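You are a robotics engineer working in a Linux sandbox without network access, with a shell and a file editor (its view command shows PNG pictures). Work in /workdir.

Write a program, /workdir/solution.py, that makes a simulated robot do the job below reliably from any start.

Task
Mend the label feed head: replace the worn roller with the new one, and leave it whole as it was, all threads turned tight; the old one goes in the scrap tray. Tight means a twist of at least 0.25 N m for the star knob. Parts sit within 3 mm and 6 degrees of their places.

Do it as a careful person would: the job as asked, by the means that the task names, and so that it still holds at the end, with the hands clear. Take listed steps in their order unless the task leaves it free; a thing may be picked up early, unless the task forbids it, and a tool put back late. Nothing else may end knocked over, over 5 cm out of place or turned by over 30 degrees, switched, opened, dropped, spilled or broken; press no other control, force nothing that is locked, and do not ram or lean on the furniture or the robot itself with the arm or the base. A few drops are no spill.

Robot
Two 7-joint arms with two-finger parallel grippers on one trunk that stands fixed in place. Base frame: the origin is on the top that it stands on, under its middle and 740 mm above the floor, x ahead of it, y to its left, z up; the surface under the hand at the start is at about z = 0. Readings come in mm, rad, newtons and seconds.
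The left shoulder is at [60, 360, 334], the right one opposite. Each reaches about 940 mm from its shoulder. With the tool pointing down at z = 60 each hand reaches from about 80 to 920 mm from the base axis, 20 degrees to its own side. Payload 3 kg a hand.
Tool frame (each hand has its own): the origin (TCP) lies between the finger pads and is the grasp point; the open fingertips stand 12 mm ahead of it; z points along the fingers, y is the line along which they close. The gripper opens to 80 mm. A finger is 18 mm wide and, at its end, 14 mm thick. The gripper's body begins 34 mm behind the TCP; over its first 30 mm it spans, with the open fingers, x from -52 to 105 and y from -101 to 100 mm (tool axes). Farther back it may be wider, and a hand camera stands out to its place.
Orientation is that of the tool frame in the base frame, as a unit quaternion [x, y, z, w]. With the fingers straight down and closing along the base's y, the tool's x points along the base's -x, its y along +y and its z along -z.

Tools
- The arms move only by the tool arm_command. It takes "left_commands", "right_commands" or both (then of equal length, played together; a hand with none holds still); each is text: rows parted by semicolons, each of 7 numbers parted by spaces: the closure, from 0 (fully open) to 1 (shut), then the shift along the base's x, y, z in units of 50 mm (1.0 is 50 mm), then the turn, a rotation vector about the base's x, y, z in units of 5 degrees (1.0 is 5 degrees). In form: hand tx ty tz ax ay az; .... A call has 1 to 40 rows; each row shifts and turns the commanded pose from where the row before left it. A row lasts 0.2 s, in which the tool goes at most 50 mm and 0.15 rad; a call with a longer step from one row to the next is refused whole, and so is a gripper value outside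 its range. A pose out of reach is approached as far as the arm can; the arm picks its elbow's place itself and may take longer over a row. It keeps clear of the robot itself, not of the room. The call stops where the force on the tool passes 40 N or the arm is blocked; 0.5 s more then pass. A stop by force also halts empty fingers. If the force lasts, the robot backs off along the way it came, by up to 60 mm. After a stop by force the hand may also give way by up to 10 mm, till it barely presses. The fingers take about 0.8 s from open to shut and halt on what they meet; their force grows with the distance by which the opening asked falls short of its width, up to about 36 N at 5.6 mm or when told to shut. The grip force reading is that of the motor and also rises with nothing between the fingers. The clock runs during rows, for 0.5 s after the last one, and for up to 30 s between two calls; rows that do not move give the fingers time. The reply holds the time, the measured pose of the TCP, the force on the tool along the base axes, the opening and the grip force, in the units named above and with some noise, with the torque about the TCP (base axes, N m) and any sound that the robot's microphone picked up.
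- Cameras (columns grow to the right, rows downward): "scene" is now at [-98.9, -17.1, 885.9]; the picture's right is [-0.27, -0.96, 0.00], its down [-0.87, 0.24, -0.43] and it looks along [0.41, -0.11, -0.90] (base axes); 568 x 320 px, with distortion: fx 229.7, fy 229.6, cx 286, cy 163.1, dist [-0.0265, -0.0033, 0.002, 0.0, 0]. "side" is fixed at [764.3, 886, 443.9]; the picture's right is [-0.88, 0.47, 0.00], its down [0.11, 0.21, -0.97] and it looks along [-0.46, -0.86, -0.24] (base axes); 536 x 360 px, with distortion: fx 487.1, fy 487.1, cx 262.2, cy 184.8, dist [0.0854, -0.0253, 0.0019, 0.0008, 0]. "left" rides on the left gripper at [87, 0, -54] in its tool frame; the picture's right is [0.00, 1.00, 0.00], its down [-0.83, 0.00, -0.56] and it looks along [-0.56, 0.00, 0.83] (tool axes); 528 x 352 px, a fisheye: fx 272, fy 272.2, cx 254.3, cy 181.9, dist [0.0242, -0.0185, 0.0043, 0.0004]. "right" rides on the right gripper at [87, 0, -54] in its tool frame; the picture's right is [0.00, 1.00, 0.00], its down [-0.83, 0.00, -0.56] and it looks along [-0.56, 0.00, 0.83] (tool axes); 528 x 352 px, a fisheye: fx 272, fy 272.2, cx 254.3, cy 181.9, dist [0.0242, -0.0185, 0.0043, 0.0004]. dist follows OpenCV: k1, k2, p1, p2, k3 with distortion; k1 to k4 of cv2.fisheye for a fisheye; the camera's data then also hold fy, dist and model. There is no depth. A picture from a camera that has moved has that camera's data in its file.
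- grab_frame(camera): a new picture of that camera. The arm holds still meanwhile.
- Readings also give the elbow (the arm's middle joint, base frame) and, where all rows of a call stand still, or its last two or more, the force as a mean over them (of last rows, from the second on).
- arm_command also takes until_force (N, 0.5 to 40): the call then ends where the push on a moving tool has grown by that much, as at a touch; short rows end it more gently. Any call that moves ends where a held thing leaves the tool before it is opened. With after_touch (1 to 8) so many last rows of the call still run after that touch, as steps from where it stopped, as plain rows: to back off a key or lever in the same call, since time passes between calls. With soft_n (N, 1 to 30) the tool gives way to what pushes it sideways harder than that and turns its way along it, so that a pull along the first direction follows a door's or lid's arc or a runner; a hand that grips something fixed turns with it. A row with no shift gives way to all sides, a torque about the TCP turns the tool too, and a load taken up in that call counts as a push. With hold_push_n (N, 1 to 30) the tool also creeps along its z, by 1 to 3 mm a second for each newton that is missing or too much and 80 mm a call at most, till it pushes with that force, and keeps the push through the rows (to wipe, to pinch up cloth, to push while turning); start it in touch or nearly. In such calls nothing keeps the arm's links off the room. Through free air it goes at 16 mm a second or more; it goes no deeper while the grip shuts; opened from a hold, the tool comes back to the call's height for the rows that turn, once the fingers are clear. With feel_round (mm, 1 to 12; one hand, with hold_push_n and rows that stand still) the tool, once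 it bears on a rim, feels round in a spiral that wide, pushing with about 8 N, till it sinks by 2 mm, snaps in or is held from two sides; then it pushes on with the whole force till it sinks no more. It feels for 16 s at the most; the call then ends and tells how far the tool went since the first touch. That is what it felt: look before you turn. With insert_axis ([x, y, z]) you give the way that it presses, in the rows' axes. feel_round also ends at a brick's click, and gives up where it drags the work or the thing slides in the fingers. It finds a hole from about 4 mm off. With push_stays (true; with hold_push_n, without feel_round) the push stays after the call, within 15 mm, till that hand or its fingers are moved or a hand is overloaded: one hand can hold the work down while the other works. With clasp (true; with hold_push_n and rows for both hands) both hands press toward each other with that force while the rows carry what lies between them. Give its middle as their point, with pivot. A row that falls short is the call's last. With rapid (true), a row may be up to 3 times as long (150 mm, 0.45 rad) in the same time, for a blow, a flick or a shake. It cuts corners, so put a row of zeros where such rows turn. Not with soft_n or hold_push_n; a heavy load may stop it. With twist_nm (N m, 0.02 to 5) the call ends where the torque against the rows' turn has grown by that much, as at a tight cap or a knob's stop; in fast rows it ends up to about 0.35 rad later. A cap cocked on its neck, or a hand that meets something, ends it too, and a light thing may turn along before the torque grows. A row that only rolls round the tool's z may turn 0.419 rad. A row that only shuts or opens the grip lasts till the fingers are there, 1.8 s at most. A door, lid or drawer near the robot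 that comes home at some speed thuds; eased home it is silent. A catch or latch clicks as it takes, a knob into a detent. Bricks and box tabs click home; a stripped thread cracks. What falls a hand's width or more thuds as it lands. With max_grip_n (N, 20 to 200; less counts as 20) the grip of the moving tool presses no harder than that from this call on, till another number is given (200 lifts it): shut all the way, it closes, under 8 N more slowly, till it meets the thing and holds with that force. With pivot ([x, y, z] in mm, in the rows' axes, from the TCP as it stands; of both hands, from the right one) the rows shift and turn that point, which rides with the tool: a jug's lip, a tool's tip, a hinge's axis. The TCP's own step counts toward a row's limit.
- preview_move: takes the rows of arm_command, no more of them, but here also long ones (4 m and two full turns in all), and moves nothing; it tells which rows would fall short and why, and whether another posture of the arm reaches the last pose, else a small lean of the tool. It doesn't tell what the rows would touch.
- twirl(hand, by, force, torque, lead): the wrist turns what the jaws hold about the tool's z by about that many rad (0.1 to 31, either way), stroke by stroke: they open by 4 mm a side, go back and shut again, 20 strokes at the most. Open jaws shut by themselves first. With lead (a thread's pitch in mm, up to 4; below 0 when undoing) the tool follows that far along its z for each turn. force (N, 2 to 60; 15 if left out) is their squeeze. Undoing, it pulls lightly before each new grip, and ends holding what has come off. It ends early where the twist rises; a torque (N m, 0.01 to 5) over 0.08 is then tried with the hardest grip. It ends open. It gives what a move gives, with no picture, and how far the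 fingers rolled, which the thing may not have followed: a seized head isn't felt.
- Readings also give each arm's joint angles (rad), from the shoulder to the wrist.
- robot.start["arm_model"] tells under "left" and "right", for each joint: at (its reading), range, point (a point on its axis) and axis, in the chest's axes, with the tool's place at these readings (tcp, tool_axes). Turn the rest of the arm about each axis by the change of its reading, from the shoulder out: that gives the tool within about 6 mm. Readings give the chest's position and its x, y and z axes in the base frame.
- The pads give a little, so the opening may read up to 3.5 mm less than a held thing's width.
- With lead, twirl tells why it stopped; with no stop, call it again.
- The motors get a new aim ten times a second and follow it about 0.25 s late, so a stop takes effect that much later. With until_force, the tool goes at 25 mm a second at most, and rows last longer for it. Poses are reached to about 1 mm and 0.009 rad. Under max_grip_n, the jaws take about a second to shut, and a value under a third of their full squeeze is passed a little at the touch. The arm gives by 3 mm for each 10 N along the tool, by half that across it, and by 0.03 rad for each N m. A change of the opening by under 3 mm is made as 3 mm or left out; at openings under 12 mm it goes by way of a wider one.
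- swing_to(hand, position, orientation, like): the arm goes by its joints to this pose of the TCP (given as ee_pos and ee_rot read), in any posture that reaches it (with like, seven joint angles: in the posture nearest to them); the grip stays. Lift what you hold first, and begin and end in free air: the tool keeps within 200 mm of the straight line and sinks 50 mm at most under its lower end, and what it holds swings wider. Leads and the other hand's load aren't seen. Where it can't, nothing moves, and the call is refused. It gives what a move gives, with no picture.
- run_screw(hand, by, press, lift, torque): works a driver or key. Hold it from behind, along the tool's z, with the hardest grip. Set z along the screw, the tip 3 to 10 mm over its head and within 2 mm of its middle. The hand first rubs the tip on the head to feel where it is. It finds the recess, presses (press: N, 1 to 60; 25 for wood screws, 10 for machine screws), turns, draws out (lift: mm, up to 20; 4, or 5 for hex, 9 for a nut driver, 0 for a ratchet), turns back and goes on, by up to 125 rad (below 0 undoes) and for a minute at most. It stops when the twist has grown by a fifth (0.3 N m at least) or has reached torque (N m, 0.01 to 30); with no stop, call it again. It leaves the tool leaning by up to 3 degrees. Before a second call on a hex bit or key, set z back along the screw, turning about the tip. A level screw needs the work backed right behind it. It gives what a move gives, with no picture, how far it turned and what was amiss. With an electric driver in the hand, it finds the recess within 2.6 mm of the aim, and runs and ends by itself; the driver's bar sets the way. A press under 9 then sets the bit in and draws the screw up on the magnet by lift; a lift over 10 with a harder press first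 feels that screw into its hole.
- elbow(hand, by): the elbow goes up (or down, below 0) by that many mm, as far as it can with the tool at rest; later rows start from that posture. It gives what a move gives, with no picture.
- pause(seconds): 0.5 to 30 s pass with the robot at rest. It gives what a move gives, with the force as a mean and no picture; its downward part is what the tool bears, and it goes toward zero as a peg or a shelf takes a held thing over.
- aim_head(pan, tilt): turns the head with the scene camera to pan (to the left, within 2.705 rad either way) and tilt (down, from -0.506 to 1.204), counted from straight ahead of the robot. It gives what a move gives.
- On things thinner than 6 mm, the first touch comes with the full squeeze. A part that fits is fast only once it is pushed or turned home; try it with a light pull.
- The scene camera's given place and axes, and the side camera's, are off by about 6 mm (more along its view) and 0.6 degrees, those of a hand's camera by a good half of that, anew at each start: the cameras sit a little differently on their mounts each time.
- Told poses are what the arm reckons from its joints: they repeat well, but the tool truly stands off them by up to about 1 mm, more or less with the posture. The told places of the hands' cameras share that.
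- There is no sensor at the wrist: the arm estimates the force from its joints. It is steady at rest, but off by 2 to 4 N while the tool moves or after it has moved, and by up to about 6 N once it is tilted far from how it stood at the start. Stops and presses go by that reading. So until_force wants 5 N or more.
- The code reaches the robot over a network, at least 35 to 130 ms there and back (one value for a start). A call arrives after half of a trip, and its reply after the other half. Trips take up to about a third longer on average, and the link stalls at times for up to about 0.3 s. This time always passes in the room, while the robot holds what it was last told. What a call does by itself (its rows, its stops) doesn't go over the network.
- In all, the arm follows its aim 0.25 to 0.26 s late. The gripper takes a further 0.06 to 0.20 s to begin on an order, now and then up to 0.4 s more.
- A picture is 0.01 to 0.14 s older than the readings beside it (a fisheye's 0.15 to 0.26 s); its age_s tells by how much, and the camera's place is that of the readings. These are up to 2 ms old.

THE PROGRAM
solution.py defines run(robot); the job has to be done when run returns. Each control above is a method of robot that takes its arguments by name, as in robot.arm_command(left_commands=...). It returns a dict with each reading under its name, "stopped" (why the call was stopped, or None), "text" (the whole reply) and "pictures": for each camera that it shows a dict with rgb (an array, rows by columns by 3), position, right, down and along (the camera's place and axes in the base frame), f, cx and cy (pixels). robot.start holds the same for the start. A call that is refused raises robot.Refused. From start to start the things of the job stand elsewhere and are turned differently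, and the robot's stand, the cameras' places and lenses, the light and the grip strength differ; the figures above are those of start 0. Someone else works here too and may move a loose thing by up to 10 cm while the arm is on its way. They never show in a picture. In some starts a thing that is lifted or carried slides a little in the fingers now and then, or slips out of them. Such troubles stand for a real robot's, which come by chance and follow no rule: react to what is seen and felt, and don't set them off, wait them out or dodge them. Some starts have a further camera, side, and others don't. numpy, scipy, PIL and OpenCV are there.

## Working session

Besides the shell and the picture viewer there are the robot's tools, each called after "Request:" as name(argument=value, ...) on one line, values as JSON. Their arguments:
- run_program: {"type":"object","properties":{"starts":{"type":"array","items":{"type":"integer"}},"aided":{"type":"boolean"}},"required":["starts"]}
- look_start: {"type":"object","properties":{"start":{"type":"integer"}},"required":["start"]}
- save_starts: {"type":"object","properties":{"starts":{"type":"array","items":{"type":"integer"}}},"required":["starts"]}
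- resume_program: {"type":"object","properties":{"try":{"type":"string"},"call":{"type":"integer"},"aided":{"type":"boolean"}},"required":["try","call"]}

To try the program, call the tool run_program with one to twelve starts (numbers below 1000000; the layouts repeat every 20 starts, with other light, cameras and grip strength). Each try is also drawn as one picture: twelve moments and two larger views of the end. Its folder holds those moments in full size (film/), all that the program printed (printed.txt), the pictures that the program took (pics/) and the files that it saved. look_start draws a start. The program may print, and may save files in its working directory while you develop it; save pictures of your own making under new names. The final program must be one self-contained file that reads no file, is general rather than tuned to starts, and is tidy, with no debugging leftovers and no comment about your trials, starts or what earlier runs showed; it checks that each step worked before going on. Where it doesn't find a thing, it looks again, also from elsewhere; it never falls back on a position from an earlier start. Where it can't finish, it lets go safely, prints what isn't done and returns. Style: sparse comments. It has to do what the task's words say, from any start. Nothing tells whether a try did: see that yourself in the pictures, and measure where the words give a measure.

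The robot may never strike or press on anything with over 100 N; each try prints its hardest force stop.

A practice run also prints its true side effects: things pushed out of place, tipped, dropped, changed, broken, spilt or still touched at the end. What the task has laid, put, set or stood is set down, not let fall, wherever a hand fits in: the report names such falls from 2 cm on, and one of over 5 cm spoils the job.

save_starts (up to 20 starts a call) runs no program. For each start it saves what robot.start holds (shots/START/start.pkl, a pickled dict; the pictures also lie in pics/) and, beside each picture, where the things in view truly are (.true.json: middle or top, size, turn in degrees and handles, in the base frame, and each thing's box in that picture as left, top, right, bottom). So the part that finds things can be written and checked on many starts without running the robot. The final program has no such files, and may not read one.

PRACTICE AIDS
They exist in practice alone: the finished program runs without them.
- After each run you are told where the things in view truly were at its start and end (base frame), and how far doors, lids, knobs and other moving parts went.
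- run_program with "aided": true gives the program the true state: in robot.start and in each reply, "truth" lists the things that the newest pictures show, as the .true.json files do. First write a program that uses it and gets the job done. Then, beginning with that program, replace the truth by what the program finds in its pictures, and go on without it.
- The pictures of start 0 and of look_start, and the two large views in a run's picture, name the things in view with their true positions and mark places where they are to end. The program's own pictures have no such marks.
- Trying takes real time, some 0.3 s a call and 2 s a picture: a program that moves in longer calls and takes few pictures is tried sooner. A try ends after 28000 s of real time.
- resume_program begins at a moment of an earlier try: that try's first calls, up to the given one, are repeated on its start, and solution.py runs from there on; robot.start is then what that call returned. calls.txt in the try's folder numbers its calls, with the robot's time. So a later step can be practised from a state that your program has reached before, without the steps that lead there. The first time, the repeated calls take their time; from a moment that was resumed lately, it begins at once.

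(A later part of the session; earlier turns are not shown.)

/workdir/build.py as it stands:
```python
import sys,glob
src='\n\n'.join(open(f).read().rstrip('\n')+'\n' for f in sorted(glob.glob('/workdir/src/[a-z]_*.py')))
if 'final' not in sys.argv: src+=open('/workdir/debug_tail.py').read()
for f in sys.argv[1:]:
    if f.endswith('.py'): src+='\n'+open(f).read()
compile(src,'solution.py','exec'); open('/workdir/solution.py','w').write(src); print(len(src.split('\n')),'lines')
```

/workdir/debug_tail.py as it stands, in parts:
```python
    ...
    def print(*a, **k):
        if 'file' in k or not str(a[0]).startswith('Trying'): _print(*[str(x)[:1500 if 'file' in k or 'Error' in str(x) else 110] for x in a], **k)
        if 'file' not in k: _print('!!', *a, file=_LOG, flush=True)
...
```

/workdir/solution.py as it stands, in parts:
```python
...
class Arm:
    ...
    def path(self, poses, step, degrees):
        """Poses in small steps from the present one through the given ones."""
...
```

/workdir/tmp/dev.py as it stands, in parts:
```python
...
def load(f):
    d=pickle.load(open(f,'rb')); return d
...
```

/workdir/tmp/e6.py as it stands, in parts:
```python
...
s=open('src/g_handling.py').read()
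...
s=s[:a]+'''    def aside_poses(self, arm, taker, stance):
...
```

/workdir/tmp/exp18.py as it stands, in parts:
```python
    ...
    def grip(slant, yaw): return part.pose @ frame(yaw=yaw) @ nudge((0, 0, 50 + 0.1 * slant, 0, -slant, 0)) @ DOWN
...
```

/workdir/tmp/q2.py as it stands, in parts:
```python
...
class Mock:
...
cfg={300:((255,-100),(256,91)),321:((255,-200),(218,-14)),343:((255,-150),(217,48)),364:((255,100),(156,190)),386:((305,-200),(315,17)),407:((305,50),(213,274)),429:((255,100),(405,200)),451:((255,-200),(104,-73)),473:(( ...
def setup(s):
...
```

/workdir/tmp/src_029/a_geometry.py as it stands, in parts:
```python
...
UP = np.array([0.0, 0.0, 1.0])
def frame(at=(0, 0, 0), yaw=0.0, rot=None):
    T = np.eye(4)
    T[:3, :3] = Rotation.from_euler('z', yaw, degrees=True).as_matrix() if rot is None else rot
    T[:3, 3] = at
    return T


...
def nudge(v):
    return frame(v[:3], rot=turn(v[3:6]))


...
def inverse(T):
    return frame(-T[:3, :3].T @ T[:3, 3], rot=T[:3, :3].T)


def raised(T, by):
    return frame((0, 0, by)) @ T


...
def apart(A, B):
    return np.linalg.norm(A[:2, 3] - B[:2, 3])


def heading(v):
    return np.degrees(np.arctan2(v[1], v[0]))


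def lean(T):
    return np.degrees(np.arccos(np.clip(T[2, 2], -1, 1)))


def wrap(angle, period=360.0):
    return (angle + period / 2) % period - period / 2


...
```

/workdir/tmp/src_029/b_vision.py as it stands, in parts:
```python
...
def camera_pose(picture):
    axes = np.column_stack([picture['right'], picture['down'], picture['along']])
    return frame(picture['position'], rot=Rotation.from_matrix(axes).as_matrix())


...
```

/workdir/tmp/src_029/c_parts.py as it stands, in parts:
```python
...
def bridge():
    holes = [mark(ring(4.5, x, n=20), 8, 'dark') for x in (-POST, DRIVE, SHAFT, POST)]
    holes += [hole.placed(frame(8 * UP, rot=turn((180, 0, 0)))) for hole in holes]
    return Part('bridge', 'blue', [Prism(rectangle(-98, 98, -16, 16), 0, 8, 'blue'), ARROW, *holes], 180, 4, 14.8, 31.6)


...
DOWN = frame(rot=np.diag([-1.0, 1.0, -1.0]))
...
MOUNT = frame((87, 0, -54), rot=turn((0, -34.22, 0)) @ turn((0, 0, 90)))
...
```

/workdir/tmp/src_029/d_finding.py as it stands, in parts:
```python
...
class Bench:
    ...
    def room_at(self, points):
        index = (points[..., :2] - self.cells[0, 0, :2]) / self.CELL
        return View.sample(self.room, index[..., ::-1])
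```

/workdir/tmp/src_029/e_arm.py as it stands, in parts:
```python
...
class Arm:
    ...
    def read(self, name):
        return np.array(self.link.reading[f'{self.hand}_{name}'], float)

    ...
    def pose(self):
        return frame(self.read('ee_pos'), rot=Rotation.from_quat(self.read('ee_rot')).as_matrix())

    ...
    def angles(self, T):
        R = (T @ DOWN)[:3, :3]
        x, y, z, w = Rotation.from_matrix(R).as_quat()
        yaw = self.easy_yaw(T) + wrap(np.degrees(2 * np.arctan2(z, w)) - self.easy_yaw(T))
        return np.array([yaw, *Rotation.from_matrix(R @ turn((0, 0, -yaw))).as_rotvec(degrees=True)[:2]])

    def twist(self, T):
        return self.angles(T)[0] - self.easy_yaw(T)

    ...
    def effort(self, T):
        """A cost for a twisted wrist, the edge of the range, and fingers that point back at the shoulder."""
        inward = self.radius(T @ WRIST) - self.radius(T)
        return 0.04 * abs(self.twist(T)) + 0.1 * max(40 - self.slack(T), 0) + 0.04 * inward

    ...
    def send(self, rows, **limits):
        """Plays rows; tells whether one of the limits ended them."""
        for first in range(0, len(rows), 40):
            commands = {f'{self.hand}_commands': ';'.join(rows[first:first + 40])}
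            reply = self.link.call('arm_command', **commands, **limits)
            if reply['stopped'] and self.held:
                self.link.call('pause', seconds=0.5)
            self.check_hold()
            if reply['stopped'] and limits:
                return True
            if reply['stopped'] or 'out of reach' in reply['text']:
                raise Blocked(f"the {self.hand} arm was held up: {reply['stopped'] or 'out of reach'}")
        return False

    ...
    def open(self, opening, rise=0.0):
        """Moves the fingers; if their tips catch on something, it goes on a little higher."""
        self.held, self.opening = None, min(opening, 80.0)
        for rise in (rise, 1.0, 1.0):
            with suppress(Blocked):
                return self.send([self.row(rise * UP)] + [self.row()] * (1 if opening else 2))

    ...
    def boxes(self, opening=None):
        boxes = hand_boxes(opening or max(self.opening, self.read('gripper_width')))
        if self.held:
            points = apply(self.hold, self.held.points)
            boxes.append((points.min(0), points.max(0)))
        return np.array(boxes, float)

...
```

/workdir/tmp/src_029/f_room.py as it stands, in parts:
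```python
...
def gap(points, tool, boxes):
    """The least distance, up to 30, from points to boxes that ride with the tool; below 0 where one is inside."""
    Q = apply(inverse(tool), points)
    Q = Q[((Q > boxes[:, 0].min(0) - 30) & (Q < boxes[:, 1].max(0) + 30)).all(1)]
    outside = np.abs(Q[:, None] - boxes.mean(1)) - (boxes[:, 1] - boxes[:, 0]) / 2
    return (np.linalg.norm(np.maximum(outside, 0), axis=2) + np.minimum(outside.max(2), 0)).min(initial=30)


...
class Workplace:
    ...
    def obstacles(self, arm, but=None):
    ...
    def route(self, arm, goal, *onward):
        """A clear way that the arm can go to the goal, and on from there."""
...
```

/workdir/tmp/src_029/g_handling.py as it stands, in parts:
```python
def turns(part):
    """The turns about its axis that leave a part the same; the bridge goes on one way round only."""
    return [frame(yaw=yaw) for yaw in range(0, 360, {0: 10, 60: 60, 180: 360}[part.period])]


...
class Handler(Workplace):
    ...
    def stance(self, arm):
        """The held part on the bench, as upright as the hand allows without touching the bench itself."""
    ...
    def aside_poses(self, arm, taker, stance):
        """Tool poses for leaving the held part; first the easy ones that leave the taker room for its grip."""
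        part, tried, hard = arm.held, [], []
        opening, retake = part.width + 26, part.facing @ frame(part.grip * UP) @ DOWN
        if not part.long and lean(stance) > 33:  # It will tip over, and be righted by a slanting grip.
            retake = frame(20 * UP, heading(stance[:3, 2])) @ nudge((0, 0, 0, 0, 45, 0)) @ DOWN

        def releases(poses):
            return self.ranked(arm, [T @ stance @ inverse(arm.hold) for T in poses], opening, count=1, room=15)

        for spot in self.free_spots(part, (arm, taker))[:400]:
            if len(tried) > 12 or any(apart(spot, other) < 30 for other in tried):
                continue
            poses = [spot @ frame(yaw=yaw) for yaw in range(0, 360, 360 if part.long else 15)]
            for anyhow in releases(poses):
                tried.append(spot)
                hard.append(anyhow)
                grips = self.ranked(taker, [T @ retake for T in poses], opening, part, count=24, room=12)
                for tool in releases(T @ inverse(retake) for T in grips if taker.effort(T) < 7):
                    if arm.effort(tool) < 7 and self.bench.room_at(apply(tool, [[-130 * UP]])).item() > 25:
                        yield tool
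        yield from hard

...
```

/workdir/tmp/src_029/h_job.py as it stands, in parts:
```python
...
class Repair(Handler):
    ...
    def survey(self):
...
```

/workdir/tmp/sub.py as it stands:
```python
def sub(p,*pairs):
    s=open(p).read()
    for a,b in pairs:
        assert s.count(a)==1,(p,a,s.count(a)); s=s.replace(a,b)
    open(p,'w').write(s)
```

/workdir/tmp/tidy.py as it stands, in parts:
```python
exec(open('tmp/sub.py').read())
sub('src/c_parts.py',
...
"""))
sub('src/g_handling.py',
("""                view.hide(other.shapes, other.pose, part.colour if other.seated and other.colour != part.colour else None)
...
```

```bash
cd /workdir && cat > tmp/q3.py <<'EOF'
exec(open('tmp/q2.py').read().split("if __name__")[0])
for dx,dy in ((0,0),(1,0),(-1,0),(0,1),(0,-1),(.5,.5)):
    cfg[538]=((255+dx,100+dy),(56,233))
    job=setup(538); arm=job.arm; out=[]
    for part in (*job.knobs,job.bridge,job.collar):
        arm.held=part; arm.hold=inverse(part.facing@frame(part.grip*UP)@DOWN)
        st=job.stance(arm); g=job.aside_poses(arm,arm,st); T=next(g); part.pose=T@arm.hold
        out.append(f'{part.pose[:2,3]} d{apart(part.pose,part.seat):.0f} tw{arm.twist(T):.0f}')
    print(dx,dy,*out,sep='   ')
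    st=job.bench.standing; s=st[(st[:,0]<600)&(np.abs(st[:,1])<300)]; print('   nearest standing x',s[:,0].min(), s[s[:,0]==s[:,0].min()][:,1:].min(0), s[s[:,0]==s[:,0].min()][:,1:].max(0))
print(job.bench.room_at(np.array([[(x,y,0) for y in range(240,-160,-20)] for x in range(460,340,-20)],float)))
EOF
python tmp/q3.py; sed -n 75,180p runs/029_start538/calls.txt | tr '\n' ';' | sed 's/arm_command/ac/g'
```

```text
0   0   [400. 100.] d165 tw-114   [400. -20.] d151 tw-75   [ 460. -300.] d449 tw6   [420. 200.] d202 tw-87
   nearest standing x 500.0 [-20.   0.] [295.  22.]
1   0   [400. 100.] d164 tw-114   [420.   0.] d165 tw-75   [ 460. -300.] d449 tw6   [420. 200.] d201 tw-87
   nearest standing x 500.0 [-20.   0.] [295.  22.]
-1   0   [400. 100.] d166 tw-114   [400. -20.] d152 tw-75   [ 460. -300.] d450 tw6   [420. 200.] d203 tw-87
   nearest standing x 500.0 [-20.   0.] [295.  22.]
0   1   [420. 100.] d183 tw-97   [400. -20.] d151 tw-75   [ 460. -300.] d450 tw6   [420. 200.] d201 tw-87
   nearest standing x 500.0 [-20.   0.] [295.  22.]
0   -1   [420. 100.] d182 tw-97   [400. -20.] d151 tw-75   [ 460. -300.] d449 tw6   [420. 200.] d203 tw-87
   nearest standing x 500.0 [-20.   0.] [295.  22.]
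0.5   0.5   [420. 100.] d182 tw-97   [400. -20.] d151 tw-75   [ 460. -300.] d450 tw6   [420. 200.] d201 tw-87
   nearest standing x 500.0 [-20.   0.] [295.  22.]
[[35. 36. 40. 40. 33. 30. 36. 40. 40. 40. 40. 40. 40. 42. 45. 45. 45. 46. 41. 42.]
 [54. 56. 60. 60. 53. 50. 54. 60. 60. 60. 60. 60. 60. 62. 65. 65. 59. 54. 50. 50.]
 [44. 64. 80. 77. 73. 70. 74. 80. 76. 72. 70. 73. 77. 82. 68. 53. 40. 35. 30. 30.]
 [40. 60. 65. 65. 65. 65. 65. 65. 58. 52. 50. 53. 61. 70. 59. 40. 25. 15. 10. 10.]
 [44. 45. 45. 45. 45. 45. 45. 45. 42. 32. 30. 33. 46. 50. 47. 32. 15.  0.  0.  0.]
 [26. 25. 25. 25. 25. 25. 25. 25. 25. 14. 10. 18. 27. 30. 33. 21.  5.  0.  0.  0.]]
75 144.5 s ac;76 144.6 s grab_frame;77 147.9 s preview_move;78 156.8 s ac;79 157.5 s ac;80 157.6 s grab_frame;81 159.1 s ac;82 160.6 s ac;83 161.6 s ac;84 163.0 s ac;85 163.1 s grab_frame;86 164.2 s ac;87 164.3 s preview_move;88 167.3 s ac;89 167.4 s grab_frame;90 169.2 s ac;91 171.3 s ac;92 172.9 s ac;93 175.9 s ac;94 177.1 s ac;95 180.1 s ac;96 181.2 s ac;97 182.8 s ac;98 186.6 s ac;99 188.6 s ac;100 191.6 s ac;101 193.1 s ac;102 196.1 s ac;103 197.3 s ac;104 200.3 s ac;105 201.8 s ac;106 205.6 s ac;107 207.5 s ac;108 210.5 s ac;109 211.7 s ac;110 213.2 s ac;111 216.2 s ac;112 218.0 s ac;113 221.1 s ac;114 222.7 s ac;115 225.7 s ac;116 227.3 s ac;117 230.3 s ac;118 231.9 s ac;119 234.8 s ac;120 236.7 s ac;121 239.8 s ac;122 240.9 s ac;123 242.5 s ac;124 245.5 s ac;125 246.7 s ac;126 249.7 s ac;127 251.2 s ac;128 254.2 s ac;129 255.8 s ac;130 257.4 s ac;131 257.5 s grab_frame;132 259.5 s preview_move;133 268.1 s ac;134 269.3 s ac;135 269.4 s grab_frame;136 270.9 s ac;137 272.5 s ac;138 273.4 s ac;139 274.8 s ac;140 274.9 s grab_frame;141 276.3 s ac;142 276.5 s preview_move;143 281.5 s ac;144 282.6 s ac;145 285.4 s ac;146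 287.0 s ac;147 289.7 s ac;148 289.8 s grab_frame;149 290.5 s preview_move;150 297.7 s ac;151 297.9 s grab_frame;152 299.4 s ac;153 301.1 s ac;154 302.1 s ac;155 303.5 s ac;156 303.5 s grab_frame;157 305.6 s ac;158 306.8 s preview_move;159 310.9 s ac;160 313.7 s ac;161 314.9 s ac;162 316.1 s ac;163 317.3 s ac;164 318.9 s ac;165 321.4 s ac;166 321.5 s grab_frame;167 325.7 s preview_move;168 333.5 s ac;169 333.6 s grab_frame;170 335.1 s ac;171 336.7 s ac;172 337.8 s pause;173 338.8 s ac;174 340.2 s ac;175 340.2 s grab_frame;176 341.5 s ac;177 342.6 s preview_move;178 346.8 s ac;179 350.6 s ac;180 351.8 s ac;
```

```bash
cd /workdir && cat > tmp/q3.py <<'EOF'
exec(open('tmp/q2.py').read().split("if __name__")[0])
def put(arm,T):
    arm.link.reading[arm.hand+'_ee_pos']=T[:3,3].tolist(); arm.link.reading[arm.hand+'_ee_rot']=Rotation.from_matrix(T[:3,:3]).as_quat().tolist()
job=setup(538); arm=job.arm
job.knobs[0].pose=frame((400,221,0)); job.knobs[1].pose=frame((400,140,0)); job.bridge.pose=frame((460,-300,0),-120)
p=json.load(open('runs/029_start538/pics/200_right.json')); T=camera_pose(p)@inverse(MOUNT); print(T[:3,3],arm.angles(T),arm.twist(T))
put(arm,T); part=job.collar; arm.held=part; arm.hold=inverse(frame(part.grip*UP)@DOWN); arm.opening=0; arm.link.reading['right_gripper_width']=21.6
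st=job.stance(arm)
for i,G in zip(range(14),job.aside_poses(arm,arm,st)):
    print(G[:3,3],round(arm.twist(G)),job.route(arm,raised(G,30),G) is not None, round(gap(job.obstacles(arm),raised(G,30),arm.boxes())))
for k in ('097','102','161','166','204','316'):
    p=json.load(open(f'runs/029_start538/pics/{k}_right.json')); T=camera_pose(p)@inverse(MOUNT); print(k,T[:3,3],arm.angles(T),round(arm.twist(T)))
EOF
python tmp/q3.py
```

```text
[254.  85. 134.] [110.   0.  -0.] -1.4866046538339788
[420.  20.  14.] -77 True 21
[400. -20.  14.] -75 True 30
[400.  60.  14.] -126 True 22
[440.  60.  14.] -93 True 22
[440. -40.  14.] -85 True 22
[ 440. -180.   14.] 110 True 20
[ 600. -260.   14.] 5 True 30
[ 580. -300.   14.] -7 True 30
[ 600. -220.   14.] 15 True 21
[ 640. -280.   14.] -53 True 23
[ 540. -340.   14.] -17 True 30
[ 620. -320.   14.] -4 True 30
[ 660. -320.   14.] -34 True 30
[420.  20.  14.] -77 True 21
097 [255. 178. 150.] [212.  -0.   0.] 97
102 [400. 220.  50.] [-15.   0.   0.] -120
161 [254.  22. 151.] [210.   0.  -0.] 103
166 [399. 140.  50.] [-30.   0.  -0.] -130
204 [ 599. -259.   44.] [35.  0.  0.] -20
316 [ 601. -259.   40.] [55.  0.  0.] 0
```

```bash
cd /workdir && ls runs | tail -40 | tr '\n' ' '; python - <<'EOF'
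import pickle,glob,json,numpy as np
from PIL import Image
r=sorted(glob.glob('runs/026_*'))[0]
d=pickle.load(open(r+'/v001.pkl','rb'))['pic']
f=[f for f in sorted(glob.glob(r+'/pics/*_scene.png')) if '000_' not in f][0]
a=np.array(Image.open(f).convert('RGB')).astype(int); print(f,a.shape,np.abs(a-d['rgb']).max())
j=json.load(open(f[:-3]+'json')); print(j); print({k:v for k,v in d.items() if k!='rgb'})
EOF
```

```text
025_start216 025_start217 025_start218 026_start207 026_start221 026_start222 026_start223 026_start224 026_start227 026_start228 026_start231 026_start232 026_start235 026_start238 026_start239 027_start240 027_start241 027_start243 027_start244 027_start245 027_start247 027_start248 027_start249 027_start252 027_start255 027_start256 027_start258 028_start258 029_start300 029_start321 029_start343 029_start364 029_start386 029_start407 029_start429 029_start451 029_start473 029_start495 029_start516 029_start538 runs/026_start207/pics/015_scene.png (320, 568, 3) 0
{'position': [-94.3, 0.1, 887.9], 'right': [0.0005, -1.0, 0.0], 'down': [-0.8913, -0.0005, -0.4534], 'along': [0.4534, 0.0002, -0.8913], 'f': 239.0, 'cx': 286.0, 'cy': 163.1, 'fy': 238.9, 'dist': [-0.0265, -0.0033, 0.002, 0.0, 0], 'model': 'radial', 'age_s': 0.102}
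{'position': array([-9.430e+01,  1.000e-01,  8.879e+02]), 'right': array([ 5.e-04, -1.e+00,  0.e+00]), 'down': array([-8.913e-01, -5.000e-04, -4.534e-01]), 'along': array([ 4.534e-01,  2.000e-04, -8.913e-01]), 'f': 239.0, 'cx': 286.0, 'cy': 163.1, 'fy': 238.9, 'dist': array([-0.0265, -0.0033,  0.002 ,  0.    ,  0.    ]), 'model': 'radial', 'age_s': 0.102}
```

```bash
cd /workdir && cat > tmp/dump.py <<'EOF'
_la = Repair.lay_aside
def lay_aside(self, arm, taker):
    _pk.dump(dict(head=self.head, standing=self.bench.standing, room=self.bench.room, poses={p.name: p.pose for p in self.parts}, hold=arm.hold,
                  read={k: v for k, v in self.link.reading.items() if k != 'pictures'}), open(f'state_{arm.held.name[:5]}.pkl', 'wb'))
    _la(self, arm, taker)
Repair.lay_aside = lay_aside
_steps = Repair.steps
Repair.steps = lambda self: _steps(self)[:2]
EOF
python build.py tmp/dump.py
```

```text
1679 lines
```

Request:
run_program(starts=[538], aided=true)

```text
start 538: the program ran to its end; ended at 177 s after 91 calls; force stops 0; side effects: none; picture: runs/030_start538/film.png
truly, at the start (base frame, mm): drive roller middle [255.0, 120.0, 63.0], turned -90.0 degrees; new roller middle [56.0, 233.0, 28.0], turned -44.0 degrees; brass collar middle [255.0, 83.0, 91.0], turned -90.0 degrees; blue bridge middle [255.0, 100.0, 102.0], turned -90.0 degrees; star knob middle [255.0, 178.0, 117.0], turned -90.0 degrees; star knob middle [255.0, 22.0, 117.0], turned -90.0 degrees; worn roller middle [255.0, 83.0, 57.0], turned -90.0 degrees; scrap tray top [300.0, -170.0, 4.0], turned -90.0 degrees; leaflet middle [593.0, 89.0, 133.0], turned -89.0 degrees
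truly, at the end (base frame, mm): drive roller middle [255.0, 120.0, 63.0], turned -90.0 degrees; new roller middle [56.0, 233.0, 28.0], turned -44.0 degrees; brass collar middle [255.0, 83.0, 91.0], turned -90.0 degrees; blue bridge middle [255.0, 100.0, 102.0], turned -90.0 degrees; star knob middle [400.0, 140.0, 12.0], turned -30.0 degrees; star knob middle [255.0, 22.0, 117.0], turned -90.0 degrees; worn roller middle [255.0, 83.0, 57.0], turned -90.0 degrees; scrap tray top [300.0, -170.0, 4.0], turned -90.0 degrees
The feed head is mended.
robot time 177.3 real 228 pictures 9
```

```bash
cd /workdir && python build.py final && cat > tmp/q4.py <<'EOF'
exec(open('tmp/q2.py').read().split("if __name__")[0])
job=setup(538); arm=job.arm
d=pickle.load(open('runs/030_start538/state_first.pkl','rb'))
print(d['head'][:3,3],heading(d['head'][:3,0])); 
for k,v in d['poses'].items(): print(k,v[:3,3],round(heading(v[:3,0])))
for st in (d['standing'],job.bench.standing):
    s=st[(st[:,0]<600)&(np.abs(st[:,1])<300)]; print(len(s),'nearest standing x',s[:,0].min(), s[s[:,0]==s[:,0].min()][:,1:].min(0), s[s[:,0]==s[:,0].min()][:,1:].max(0))
job.bench.room=d['room']
print(job.bench.room_at(np.array([[(x,y,0) for y in range(240,-160,-20)] for x in range(460,340,-20)],float)))
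EOF
python tmp/q4.py; grep -v "^      t=" runs/030_start538/log.txt | tail -22 | cut -c1-220
```

```text
1584 lines
[255. 100.   0.] -90.01600140250666
first star knob [256. 179. 131.] 152
second star knob [255.  22. 106.] -90
bridge [255. 100.  98.] -90
collar [255.  84.  85.] -90
scrap tray [ 298. -168.   -0.] 90
worn roller [255.  84.  29.] -90
new roller [ 54. 231.   0.] 0
2241 nearest standing x 500.0 [-20.   0.] [295.  22.]
2227 nearest standing x 500.0 [-20.   0.] [295.  22.]
[[35. 35. 35. 40. 40. 32. 25. 29. 40. 40. 40. 40. 40. 42. 45. 45. 45. 45. 45. 45.]
 [55. 55. 55. 59. 60. 49. 45. 48. 57. 60. 60. 60. 60. 62. 65. 65. 60. 53. 50. 50.]
 [48. 68. 75. 79. 76. 69. 65. 68. 73. 68. 65. 69. 76. 82. 71. 56. 43. 33. 30. 30.]
 [45. 65. 65. 65. 65. 65. 65. 66. 55. 48. 45. 49. 60. 70. 60. 43. 28. 16. 10. 10.]
 [45. 45. 45. 45. 45. 45. 45. 46. 39. 29. 25. 32. 46. 50. 53. 33. 16.  0.  0.  0.]
 [31. 25. 25. 25. 25. 25. 25. 26. 27. 11.  5. 18. 29. 30. 33. 30. 10.  0.  0.  0.]]
    travel left  v000 -> [490.  357.9 420. ] yaw [-45.3   0.    0. ] twist 0
    travel right  v000 -> [ 464.1 -212.9  420. ] yaw [65.  0.  0.] twist 0
    travel right  v001 -> [266.8 101.9 195. ] yaw [180.2   0.    0. ] twist 69
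    travel right  v002 -> [257.6 157.5 195. ] yaw [236.9   0.    0. ] twist 123
    travel right  v003 -> [257.5  47.5 195. ] yaw [116.9   0.    0. ] twist 8
    travel right  v004 -> [257.6 102.5 195. ] yaw [-3.1  0.   0. ] twist -115
    calibrate q=0.70 [255.2 100.1   0. ] y-90.0 l0.0 mount [1.8 1.2 2.3] q [0.86, 0.85, 0.86, 0.86, 0.88, 0.88, 0.7]
    calibrate q=0.61 [255.2 100.1   0. ] y-90.0 l0.0 mount [1.6 1.2 2.3] q [0.61]
  > take_off first star knob t=45.3 q (0.95, 0.95, 9)
  > pull_off first star knob t=45.3
    travel right  v005 -> [255.2 178.1 156.6] yaw [-4.9  0.   0. ] twist -120
  > lay_aside right right t=151.2
    measure_hold  v007 None hold [-0.   0.1 -0.4] y-59.9 l0.3 at [255.9 178.3 131.2] y151.8 l0.2 | true [256.0, 178.0, 142.0] y151.0 l0 err [-0.1  0.3  0.5] q [0.75]
    stance right v007 [-0.1 -0.   0. ] y-0.0 l0.3
    travel right  v007 -> [400.1 139.9  49.9] yaw [29.9  0.  -0. ] twist -71
  > set_down right first star knob  t=159.7
    measure_hold  v008 None hold [ 0.3 -0.  -0.6] y-60.2 l0.2 at [399.4 139.5  29.3] y-29.7 l0.2 | true [399.0, 139.0, 41.0] y-30.0 l0 err [ 0.4  0.5 -0.4] q [0.77]
    sight right first star knob v009 True [400.6 140.2  -0. ] y-29.9 l0.0 | true [400.0, 140.0, 12.0] y-30.0 l0 err [ 0.6  0.2 -0.7] q [0.81, 0.82, 0.82]
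!! The feed head is mended.
  > withdraw  t=165.3
    travel right  v009 -> [ 464.1 -212.9  420. ] yaw [65.  0.  0.] twist 0
!! robot time 177.3 real 228 pictures 9
```

```bash
cd /workdir && cat > tmp/q5.py <<'EOF'
exec(open('tmp/q3.py').read().split("job=setup")[0])
import time
job=Repair(Mock(pickle.load(open('shots/18/start.pkl','rb')))); job.link.reading=dict(job.link.reading)
files=iter(f for f in sorted(glob.glob('runs/029_start538/pics/*.json')) if '000_' not in f)
def picture(cam):
    f=next(files); p=json.load(open(f)); p['rgb']=np.array(Image.open(f[:-4]+'png').convert('RGB')); print(f[-14:])
    if cam!='scene': put(job.arms[1],camera_pose(p)@inverse(MOUNT))
    return p
job.link.picture=picture; job.link.call=lambda *a,**k:None; job.park=lambda a:None; job.travel=lambda *a:None
job.survey()
print(job.head[:3,3],heading(job.head[:3,0]),job.scene_error)
for p in job.parts: print(p.name,p.pose[:3,3],round(heading(p.pose[:3,0])))
st=job.bench.standing; s=st[(st[:,0]<600)&(np.abs(st[:,1])<300)]; print(len(s),'nearest standing x',s[:,0].min(), s[s[:,0]==s[:,0].min()][:,1:].min(0), s[s[:,0]==s[:,0].min()][:,1:].max(0))
print(job.bench.room_at(np.array([[(x,y,0) for y in range(240,-160,-20)] for x in range(460,340,-20)],float)))
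EOF
python tmp/q5.py; grep -A3 "measure_hold  v007" runs/030_start538/log.txt | cut -c1-100;  sed -n 74,80p runs/030_start538/calls.txt
```

```text
014_scene.json
022_right.json
025_right.json
029_right.json
032_right.json
[255. 100.   0.] -90.11888281743762 [-12.  -2.   0.]
first star knob [255. 178. 106.] -90
second star knob [255.  22. 106.] -90
bridge [255. 100.  98.] -90
collar [255.  84.  85.] -90
scrap tray [ 297. -168.   -0.] 90
worn roller [255.  84.  29.] -90
new roller [ 54. 231.   0.] 0
2227 nearest standing x 500.0 [-20.   0.] [295.  22.]
[[35. 36. 40. 40. 33. 30. 36. 40. 40. 40. 40. 40. 40. 42. 45. 45. 45. 46. 41. 42.]
 [55. 56. 60. 60. 53. 50. 54. 60. 60. 60. 60. 60. 60. 62. 65. 65. 59. 54. 50. 50.]
 [48. 68. 80. 77. 73. 70. 74. 80. 75. 71. 70. 73. 77. 82. 69. 53. 40. 35. 30. 30.]
 [45. 65. 65. 65. 65. 65. 65. 65. 55. 51. 50. 53. 61. 70. 60. 43. 25. 15. 10. 10.]
 [45. 45. 45. 45. 45. 45. 45. 45. 39. 31. 30. 33. 46. 50. 47. 32. 16.  0.  0.  0.]
 [26. 25. 25. 25. 25. 25. 25. 25. 25. 11. 10. 18. 27. 30. 36. 21.  5.  0.  0.  0.]]
    measure_hold  v007 None hold [-0.   0.1 -0.4] y-59.9 l0.3 at [255.9 178.3 131.2] y151.8 l0.2 | t
    stance right v007 [-0.1 -0.   0. ] y-0.0 l0.3
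      t=159.7 arm_c r n=35  p=[399.2, 139.4, 49.4] w=31.2 F=[-1.2, -0.7, 1.6] Mz=-0.01 
    travel right  v007 -> [400.1 139.9  49.9] yaw [29.9  0.  -0. ] twist -71
74 145.0 s arm_command
75 148.0 s arm_command
76 149.6 s arm_command
77 151.2 s arm_command
78 151.2 s grab_frame
79 152.1 s preview_move
80 159.7 s arm_command
```

```bash
cd /workdir && cat > tmp/q6.py <<'EOF'
exec(open('tmp/q2.py').read().split("if __name__")[0])
import time
rng=np.random.default_rng(0); tot=[]; t0=time.time()
for s in cfg:
    job=setup(s); arm=job.arm; out=[]; ds=[]
    for part in (*job.knobs,job.bridge,job.collar):
        yaw=0 if part.long else 60*rng.integers(6) if part.period else 10*rng.integers(36)
        arm.held=part; arm.hold=inverse(part.facing@frame(part.grip*UP,yaw)@DOWN)
        st=job.stance(arm); g=job.aside_poses(arm,arm,st); T=next(g); part.pose=T@arm.hold; ds.append(apart(part.pose,part.seat))
        out.append(f'{part.pose[:2,3]} d{apart(part.pose,part.seat):.0f} tw{arm.twist(T):.0f}')
    tot.append(ds); print(s,*out,sep='   ')
print(np.mean(tot,0),time.time()-t0)
EOF
python tmp/q6.py | tail -1
cat > tmp/e.py <<'EOF'
exec(open('tmp/sub.py').read())
sub('src/g_handling.py',
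("""        if not part.long and lean(stance) > 33:  # It will tip over, and be righted by a slanting grip.
            retake = frame(20 * UP, heading(stance[:3, 2])) @ nudge((0, 0, 0, 0, 45, 0)) @ DOWN
""","""        period = 360 / len(turns(part)) if part.period else 15
        if not part.long and lean(stance) > 33:  # It will tip over, and be righted by a slanting grip.
            retake, period = frame(20 * UP, heading(stance[:3, 2])) @ nudge((0, 0, 0, 0, 45, 0)) @ DOWN, 360
"""),
("""                for tool in releases(T @ inverse(retake) for T in grips if taker.effort(T) < 7):
""","""                yaws = np.array([heading((T @ inverse(retake))[:3, 0]) for T in grips if taker.effort(T) < 7])
                for tool in releases(T for T in poses if any(abs(wrap(yaws - heading(T[:3, 0]), period)) < 1)):
"""))
EOF
python tmp/e.py; python build.py final; python tmp/q6.py
```

```text
[264. 355. 476. 307.] 90.34845519065857
1586 lines
300   [400.  20.] d151 tw75   [ 380. -220.] d132 tw121   [460. 320.] d467 tw21   [440. 200.] d367 tw38
321   [ 400. -200.] d165 tw89   [ 420. -100.] d243 tw67   [500. 140.] d419 tw-18   [260.  80.] d297 tw4
343   [ 400. -160.] d170 tw72   [400. -60.] d222 tw66   [500. 200.] d427 tw-55   [ 400. -260.] d173 tw121
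364   [400. -20.] d245 tw-75   [400. 100.] d165 tw-99   [ 480. -300.] d459 tw-23   [380. 220.] d185 tw-116
386   [220.  60.] d201 tw47   [300. 120.] d398 tw0   [560. 120.] d409 tw-19   [200. -40.] d205 tw-69
407   [320. 260.] d133 tw-82   [160.  60.] d170 tw43   [ 400. -440.] d499 tw118   [180. -40.] d145 tw46
429   [400. -20.] d245 tw-90   [ 480. -220.] d330 tw-18   [ 480. -340.] d494 tw-18   [ 620. -220.] d475 tw31
451   [ 400. -160.] d150 tw87   [260.  20.] d298 tw-0   [480. 180.] d442 tw8   [400. -80.] d199 tw67
473   [400. 220.] d151 tw-135   [ 400. -340.] d390 tw27   [ 380. -440.] d554 tw119   [ 500. -360.] d507 tw10
495   [ 460. -160.] d155 tw-38   [240. -40.] d295 tw66   [400. 200.] d460 tw-80   [ 440. -240.] d138 tw-27
516   [ 460. -160.] d178 tw97   [300.  80.] d308 tw-11   [400. 300.] d460 tw-95   [440. -40.] d185 tw91
538   [400. 100.] d165 tw-114   [400. -20.] d151 tw-75   [ 460. -300.] d449 tw6   [420. 200.] d202 tw-92
[176. 258. 462. 256.] 41.911818981170654
```

Request:
run_program(starts=[562,585,608,630,652,674,697,719,738,747,773,789], aided=false)

```text
start 562: the program ran to its end; ended at 943 s after 480 calls; force stops 0; side effects: none; picture: runs/031_start562/film.png
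truly, at the start (base frame, mm): drive roller middle [255.0, -180.0, 63.0], turned -90.0 degrees; new roller middle [83.0, -100.0, 28.0], turned 92.0 degrees; blue bridge middle [255.0, -200.0, 102.0], turned -90.0 degrees; star knob middle [255.0, -122.0, 117.0], turned -90.0 degrees; star knob middle [255.0, -278.0, 117.0], turned -90.0 degrees; worn roller middle [255.0, -217.0, 57.0], turned -90.0 degrees; scrap tray top [300.0, -470.0, 4.0], turned -90.0 degrees; leaflet middle [554.0, -216.0, 133.0], turned -82.0 degrees; scrap tray middle [300.0, -470.0, 19.0], turned -90.0 degrees; parts rest middle [370.0, 70.0, 8.0], turned -90.0 degrees
truly, at the end (base frame, mm): drive roller middle [255.0, -180.0, 63.0], turned -90.0 degrees; new roller middle [255.0, -217.0, 57.0], turned -148.0 degrees; blue bridge middle [255.0, -200.0, 102.0], turned -90.0 degrees; star knob middle [255.0, -122.0, 117.0], turned 118.0 degrees; star knob middle [255.0, -278.0, 117.0], turned 108.0 degrees; worn roller middle [320.0, -509.0, 32.0], turned 51.0 degrees; scrap tray top [300.0, -470.0, 4.0], turned -90.0 degrees
Trying again: the worn roller is not where it was.
The feed head is mended.

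start 585: the program ran to its end; ended at 854 s after 443 calls; force stops 0; side effects: none; picture: runs/031_start585/film.png
truly, at the start (base frame, mm): drive roller middle [305.0, -180.0, 63.0], turned -90.0 degrees; new roller middle [177.0, 28.0, 28.0], turned -85.0 degrees; blue bridge middle [305.0, -200.0, 102.0], turned -90.0 degrees; star knob middle [305.0, -122.0, 117.0], turned -90.0 degrees; star knob middle [305.0, -278.0, 117.0], turned -90.0 degrees; worn roller middle [305.0, -217.0, 57.0], turned -90.0 degrees; scrap tray top [350.0, -470.0, 4.0], turned -90.0 degrees; scrap tray middle [350.0, -470.0, 19.0], turned -90.0 degrees; leaflet middle [641.0, -165.0, 133.0], turned -91.0 degrees; parts rest middle [420.0, 70.0, 8.0], turned -90.0 degrees
truly, at the end (base frame, mm): drive roller middle [305.0, -180.0, 63.0], turned -90.0 degrees; new roller middle [305.0, -216.0, 57.0], turned -65.0 degrees; brass collar middle [305.0, -217.0, 91.0], turned -87.0 degrees; blue bridge middle [305.0, -200.0, 102.0], turned -90.0 degrees; star knob middle [305.0, -122.0, 117.0], turned 115.0 degrees; star knob middle [305.0, -278.0, 117.0], turned 114.0 degrees; worn roller middle [345.0, -490.0, 32.0], turned 38.0 degrees; scrap tray top [350.0, -470.0, 4.0], turned -90.0 degrees
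The feed head is mended.

start 608: the program ran to its end; ended at 782 s after 405 calls; force stops 1, the hardest at 40 N; side effects: none; picture: runs/031_start608/film.png
truly, at the start (base frame, mm): drive roller middle [255.0, 120.0, 63.0], turned -90.0 degrees; new roller middle [112.0, 153.0, 28.0], turned 16.0 degrees; blue bridge middle [255.0, 100.0, 102.0], turned -90.0 degrees; star knob middle [255.0, 178.0, 117.0], turned -90.0 degrees; star knob middle [255.0, 22.0, 117.0], turned -90.0 degrees; worn roller middle [255.0, 83.0, 57.0], turned -90.0 degrees; scrap tray top [300.0, -170.0, 4.0], turned -90.0 degrees; leaflet middle [551.0, 101.0, 133.0], turned -97.0 degrees; parts rest middle [370.0, 370.0, 8.0], turned -90.0 degrees; scrap tray middle [300.0, -170.0, 19.0], turned -90.0 degrees
truly, at the end (base frame, mm): drive roller middle [255.0, 120.0, 63.0], turned -90.0 degrees; new roller middle [255.0, 83.0, 57.0], turned 116.0 degrees; blue bridge middle [255.0, 100.0, 102.0], turned -90.0 degrees; star knob middle [255.0, 178.0, 117.0], turned -12.0 degrees; star knob middle [255.0, 22.0, 117.0], turned 114.0 degrees; worn roller middle [327.0, -170.0, 32.0], turned -140.0 degrees; scrap tray top [300.0, -170.0, 4.0], turned -90.0 degrees
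The feed head is mended.

start 630: the program ran to its end; ended at 792 s after 420 calls; force stops 0; side effects: none; picture: runs/031_start630/film.png
truly, at the start (base frame, mm): drive roller middle [255.0, 120.0, 63.0], turned -90.0 degrees; new roller middle [112.0, 202.0, 28.0], turned 79.0 degrees; blue bridge middle [255.0, 100.0, 102.0], turned -90.0 degrees; star knob middle [255.0, 178.0, 117.0], turned -90.0 degrees; star knob middle [255.0, 22.0, 117.0], turned -90.0 degrees; worn roller middle [255.0, 83.0, 57.0], turned -90.0 degrees; scrap tray top [300.0, -170.0, 4.0], turned -90.0 degrees; leaflet middle [553.0, 219.0, 133.0], turned -85.0 degrees; parts rest middle [370.0, 370.0, 8.0], turned -90.0 degrees
truly, at the end (base frame, mm): drive roller middle [255.0, 120.0, 63.0], turned -90.0 degrees; new roller middle [255.0, 83.0, 57.0], turned 79.0 degrees; blue bridge middle [255.0, 100.0, 102.0], turned -90.0 degrees; star knob middle [255.0, 178.0, 117.0], turned 115.0 degrees; star knob middle [255.0, 22.0, 117.0], turned 110.0 degrees; worn roller middle [320.0, -171.0, 32.0], turned -140.0 degrees; scrap tray top [300.0, -170.0, 4.0], turned -90.0 degrees
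The feed head is mended.

start 652: the program ran to its end; ended at 1140 s after 588 calls; force stops 0; side effects: none; picture: runs/031_start652/film.png
truly, at the start (base frame, mm): drive roller middle [305.0, 70.0, 63.0], turned -90.0 degrees; new roller middle [157.0, 209.0, 28.0], turned 47.0 degrees; brass collar middle [305.0, 33.0, 91.0], turned -90.0 degrees; blue bridge middle [305.0, 50.0, 102.0], turned -90.0 degrees; star knob middle [305.0, 128.0, 117.0], turned -90.0 degrees; star knob middle [305.0, -28.0, 117.0], turned -90.0 degrees; worn roller middle [305.0, 33.0, 57.0], turned -90.0 degrees; scrap tray top [350.0, -220.0, 4.0], turned -90.0 degrees; leaflet middle [631.0, -18.0, 133.0], turned -91.0 degrees; scrap tray middle [350.0, -220.0, 19.0], turned -90.0 degrees
truly, at the end (base frame, mm): drive roller middle [305.0, 70.0, 63.0], turned -90.0 degrees; new roller middle [305.0, 33.0, 57.0], turned 66.0 degrees; brass collar middle [305.0, 33.0, 91.0], turned -90.0 degrees; blue bridge middle [305.0, 50.0, 102.0], turned -90.0 degrees; star knob middle [305.0, 128.0, 117.0], turned -3.0 degrees; star knob middle [305.0, -28.0, 117.0], turned 170.0 degrees; worn roller middle [348.0, -220.0, 32.0], turned -150.0 degrees; scrap tray top [350.0, -220.0, 4.0], turned -90.0 degrees
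Trying again: the second star knob slipped out of the fingers.
Trying again: the second star knob is not where it was.
The feed head is mended.

start 674: the program ran to its end; ended at 757 s after 395 calls; force stops 0; side effects: none; picture: runs/031_start674/film.png
truly, at the start (base frame, mm): drive roller middle [255.0, 120.0, 63.0], turned -90.0 degrees; new roller middle [164.0, 81.0, 28.0], turned 147.0 degrees; blue bridge middle [255.0, 100.0, 102.0], turned -90.0 degrees; star knob middle [255.0, 178.0, 117.0], turned -90.0 degrees; star knob middle [255.0, 22.0, 117.0], turned -90.0 degrees; worn roller middle [255.0, 83.0, 57.0], turned -90.0 degrees; scrap tray top [300.0, -170.0, 4.0], turned -90.0 degrees; parts rest middle [370.0, 370.0, 8.0], turned -90.0 degrees; leaflet middle [561.0, 127.0, 133.0], turned -81.0 degrees
truly, at the end (base frame, mm): drive roller middle [255.0, 120.0, 63.0], turned -90.0 degrees; new roller middle [255.0, 83.0, 57.0], turned -94.0 degrees; blue bridge middle [255.0, 100.0, 102.0], turned -90.0 degrees; star knob middle [255.0, 178.0, 117.0], turned 116.0 degrees; star knob middle [255.0, 22.0, 117.0], turned 113.0 degrees; worn roller middle [322.0, -171.0, 32.0], turned -140.0 degrees; scrap tray top [300.0, -170.0, 4.0], turned -90.0 degrees
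The feed head is mended.

start 697: the program ran to its end; ended at 778 s after 426 calls; force stops 0; side effects: none; picture: runs/031_start697/film.png
truly, at the start (base frame, mm): drive roller middle [255.0, 120.0, 63.0], turned -90.0 degrees; new roller middle [164.0, 186.0, 28.0], turned -100.0 degrees; blue bridge middle [255.0, 100.0, 102.0], turned -90.0 degrees; star knob middle [255.0, 178.0, 117.0], turned -90.0 degrees; star knob middle [255.0, 22.0, 117.0], turned -90.0 degrees; worn roller middle [255.0, 83.0, 57.0], turned -90.0 degrees; scrap tray top [300.0, -170.0, 4.0], turned -90.0 degrees; parts rest middle [370.0, 370.0, 8.0], turned -90.0 degrees; leaflet middle [606.0, 112.0, 133.0], turned -90.0 degrees; scrap tray middle [300.0, -170.0, 19.0], turned -90.0 degrees
truly, at the end (base frame, mm): drive roller middle [255.0, 120.0, 63.0], turned -90.0 degrees; new roller middle [255.0, 83.0, 57.0], turned 20.0 degrees; blue bridge middle [255.0, 100.0, 102.0], turned -90.0 degrees; star knob middle [255.0, 178.0, 117.0], turned 116.0 degrees; star knob middle [255.0, 22.0, 117.0], turned 118.0 degrees; worn roller middle [320.0, -168.0, 32.0], turned -141.0 degrees; scrap tray top [300.0, -170.0, 4.0], turned -90.0 degrees
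The feed head is mended.

start 719: the program ran to its end; ended at 416 s after 216 calls; force stops 0; side effects: none; picture: runs/031_start719/film.png
truly, at the start (base frame, mm): drive roller middle [255.0, 120.0, 63.0], turned -90.0 degrees; new roller middle [342.0, 176.0, 28.0], turned -137.0 degrees; blue bridge middle [255.0, 100.0, 102.0], turned -90.0 degrees; star knob middle [255.0, 178.0, 117.0], turned -90.0 degrees; star knob middle [255.0, 22.0, 117.0], turned -90.0 degrees; worn roller middle [255.0, 83.0, 57.0], turned -90.0 degrees; scrap tray top [300.0, -170.0, 4.0], turned -90.0 degrees; leaflet middle [580.0, 14.0, 133.0], turned -99.0 degrees; parts rest middle [370.0, 370.0, 8.0], turned -90.0 degrees; scrap tray middle [300.0, -170.0, 19.0], turned -90.0 degrees
truly, at the end (base frame, mm): drive roller middle [255.0, 120.0, 63.0], turned -90.0 degrees; new roller middle [342.0, 176.0, 28.0], turned -137.0 degrees; blue bridge middle [255.0, 100.0, 102.0], turned -90.0 degrees; star knob middle [399.0, 80.0, 12.0], turned 45.0 degrees; star knob middle [438.0, -116.0, 14.0], turned 11.0 degrees; worn roller middle [255.0, 83.0, 57.0], turned -90.0 degrees; scrap tray top [300.0, -170.0, 4.0], turned -90.0 degrees
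Trying again: the second star knob slipped out of the fingers.
Trying again: the second star knob slipped out of the fingers.
Trying again: the right hand can not get at the second star knob.
Trying again: the right hand can not get at the second star knob.
Trying again: the left hand can not get at the second star knob.
Trying again: the left hand can not get at the second star knob.
Trying again: the right hand can not get at the second star knob.
Trying again: the left hand can not get at the second star knob.
Trying again: the right hand can not get at the second star knob.
Stopped, as it went wrong too often. Not done: take off the second star knob; take off the bridge; take off the collar; put the worn roller in the scrap tray; put on the new roller; put on the collar; put on the bridge; tighten the first star knob; tighten the second star knob; check the head.

start 738: the program ran to its end; ended at 823 s after 446 calls; force stops 0; side effects: none; picture: runs/031_start738/film.png
truly, at the start (base frame, mm): drive roller middle [255.0, 120.0, 63.0], turned -90.0 degrees; new roller middle [56.0, 233.0, 28.0], turned -44.0 degrees; brass collar middle [255.0, 83.0, 91.0], turned -90.0 degrees; blue bridge middle [255.0, 100.0, 102.0], turned -90.0 degrees; star knob middle [255.0, 178.0, 117.0], turned -90.0 degrees; star knob middle [255.0, 22.0, 117.0], turned -90.0 degrees; worn roller middle [255.0, 83.0, 57.0], turned -90.0 degrees; scrap tray top [300.0, -170.0, 4.0], turned -90.0 degrees; parts rest middle [370.0, 370.0, 8.0], turned -90.0 degrees; leaflet middle [593.0, 89.0, 133.0], turned -89.0 degrees; scrap tray middle [300.0, -170.0, 19.0], turned -90.0 degrees
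truly, at the end (base frame, mm): drive roller middle [255.0, 120.0, 63.0], turned -90.0 degrees; new roller middle [255.0, 83.0, 57.0], turned -45.0 degrees; brass collar middle [255.0, 83.0, 91.0], turned -82.0 degrees; blue bridge middle [255.0, 100.0, 102.0], turned -90.0 degrees; star knob middle [255.0, 178.0, 117.0], turned 116.0 degrees; star knob middle [255.0, 22.0, 117.0], turned 117.0 degrees; worn roller middle [327.0, -170.0, 32.0], turned -140.0 degrees; scrap tray top [300.0, -170.0, 4.0], turned -90.0 degrees
Trying again: the right arm was held up: out of reach.
The feed head is mended.

start 747: the program ran to its end; ended at 806 s after 467 calls; force stops 0; side effects: none; picture: runs/031_start747/film.png
truly, at the start (base frame, mm): drive roller middle [305.0, 70.0, 63.0], turned -90.0 degrees; new roller middle [213.0, 274.0, 28.0], turned 16.0 degrees; brass collar middle [305.0, 33.0, 91.0], turned -90.0 degrees; blue bridge middle [305.0, 50.0, 102.0], turned -90.0 degrees; star knob middle [305.0, 128.0, 117.0], turned -90.0 degrees; star knob middle [305.0, -28.0, 117.0], turned -90.0 degrees; worn roller middle [305.0, 33.0, 57.0], turned -90.0 degrees; scrap tray top [350.0, -220.0, 4.0], turned -90.0 degrees; parts rest middle [420.0, 320.0, 8.0], turned -90.0 degrees; leaflet middle [552.0, -77.0, 133.0], turned -92.0 degrees; scrap tray middle [350.0, -220.0, 19.0], turned -90.0 degrees
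truly, at the end (base frame, mm): drive roller middle [305.0, 70.0, 63.0], turned -90.0 degrees; new roller middle [305.0, 33.0, 57.0], turned -14.0 degrees; blue bridge middle [305.0, 50.0, 102.0], turned -90.0 degrees; star knob middle [305.0, 128.0, 117.0], turned 118.0 degrees; star knob middle [305.0, -28.0, 117.0], turned 117.0 degrees; worn roller middle [350.0, -222.0, 32.0], turned 150.0 degrees; scrap tray top [350.0, -220.0, 4.0], turned -90.0 degrees
The feed head is mended.

start 773: the program ran to its end; ended at 786 s after 410 calls; force stops 0; side effects: none; picture: runs/031_start773/film.png
truly, at the start (base frame, mm): drive roller middle [255.0, 120.0, 63.0], turned -90.0 degrees; new roller middle [150.0, 161.0, 28.0], turned -85.0 degrees; brass collar middle [255.0, 83.0, 91.0], turned -90.0 degrees; blue bridge middle [255.0, 100.0, 102.0], turned -90.0 degrees; star knob middle [255.0, 178.0, 117.0], turned -90.0 degrees; star knob middle [255.0, 22.0, 117.0], turned -90.0 degrees; worn roller middle [255.0, 83.0, 57.0], turned -90.0 degrees; scrap tray top [300.0, -170.0, 4.0], turned -90.0 degrees; leaflet middle [521.0, -31.0, 133.0], turned -100.0 degrees; parts rest middle [370.0, 370.0, 8.0], turned -90.0 degrees; scrap tray middle [300.0, -170.0, 19.0], turned -90.0 degrees
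truly, at the end (base frame, mm): drive roller middle [255.0, 120.0, 63.0], turned -90.0 degrees; new roller middle [255.0, 83.0, 57.0], turned -175.0 degrees; brass collar middle [255.0, 84.0, 91.0], turned 55.0 degrees; blue bridge middle [255.0, 100.0, 102.0], turned -90.0 degrees; star knob middle [255.0, 178.0, 117.0], turned 115.0 degrees; star knob middle [255.0, 22.0, 117.0], turned 117.0 degrees; worn roller middle [299.0, -168.0, 32.0], turned 150.0 degrees; scrap tray top [300.0, -170.0, 4.0], turned -90.0 degrees
The feed head is mended.

start 789: the program ran to its end; ended at 759 s after 396 calls; force stops 0; side effects: none; picture: runs/031_start789/film.png
truly, at the start (base frame, mm): drive roller middle [255.0, 120.0, 63.0], turned -90.0 degrees; new roller middle [405.0, 200.0, 28.0], turned 91.0 degrees; brass collar middle [255.0, 83.0, 91.0], turned -90.0 degrees; blue bridge middle [255.0, 100.0, 102.0], turned -90.0 degrees; star knob middle [255.0, 178.0, 117.0], turned -90.0 degrees; star knob middle [255.0, 22.0, 117.0], turned -90.0 degrees; worn roller middle [255.0, 83.0, 57.0], turned -90.0 degrees; scrap tray top [300.0, -170.0, 4.0], turned -90.0 degrees; leaflet middle [561.0, 98.0, 133.0], turned -93.0 degrees; parts rest middle [370.0, 370.0, 8.0], turned -90.0 degrees; scrap tray middle [300.0, -170.0, 19.0], turned -90.0 degrees
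truly, at the end (base frame, mm): drive roller middle [255.0, 120.0, 63.0], turned -90.0 degrees; new roller middle [255.0, 83.0, 57.0], turned -159.0 degrees; blue bridge middle [255.0, 100.0, 102.0], turned -90.0 degrees; star knob middle [255.0, 178.0, 117.0], turned 114.0 degrees; star knob middle [255.0, 22.0, 117.0], turned -6.0 degrees; worn roller middle [323.0, -173.0, 32.0], turned -140.0 degrees; scrap tray top [300.0, -170.0, 4.0], turned -90.0 degrees
The feed head is mended.
```

```bash
cd /workdir && cp solution.py tmp/solution_031.py && rm -rf tmp/src_031 && cp -r src tmp/src_031; python - <<'EOF'
import json,glob,os,sys
sys.path.insert(0,'.')
from solution import *
fs=sorted(glob.glob('runs/031_start719/pics/*.json'))
for f in fs[4:]:
    d=json.load(open(f)); T=camera_pose(d)@inverse(MOUNT); print(os.path.basename(f)[:-5], T[:3,3].round(), round(lean(T@DOWN)), end='; ')
EOF
```

```text
014_scene [-89.  -0. 786.] 61; 022_right [254.  90. 195.] 0; 025_right [258.  42. 195.] 0; 029_right [258. 153. 194.] 0; 032_right [259.  97. 195.] 0; 038_right [256. 177. 157.] 0; 090_right [255. 177. 151.] 0; 095_right [399.  78.  50.] 0; 100_right [400.  79.  52.] 0; 105_right [256.  22. 156.] 0; 157_right [254.  21. 151.] 0; 164_right [401. -20. 260.] 0; 167_right [408. -54. 140.] 0; 171_right [407. -54. 141.] 0; 174_right [408. -54. 142.] 0; 182_right [406. -52.  62.] 0; 187_right [406. -53.  44.] 0; 194_right [ 415. -175.  260.] 0; 197_right [ 444. -120.  241.] 0; 200_right [ 443. -117.  241.] 0; 204_right [ 442. -120.  192.] 0; 225_left [416. -49. 154.] 0; 228_left [ 440. -115.  154.] 0; 
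```

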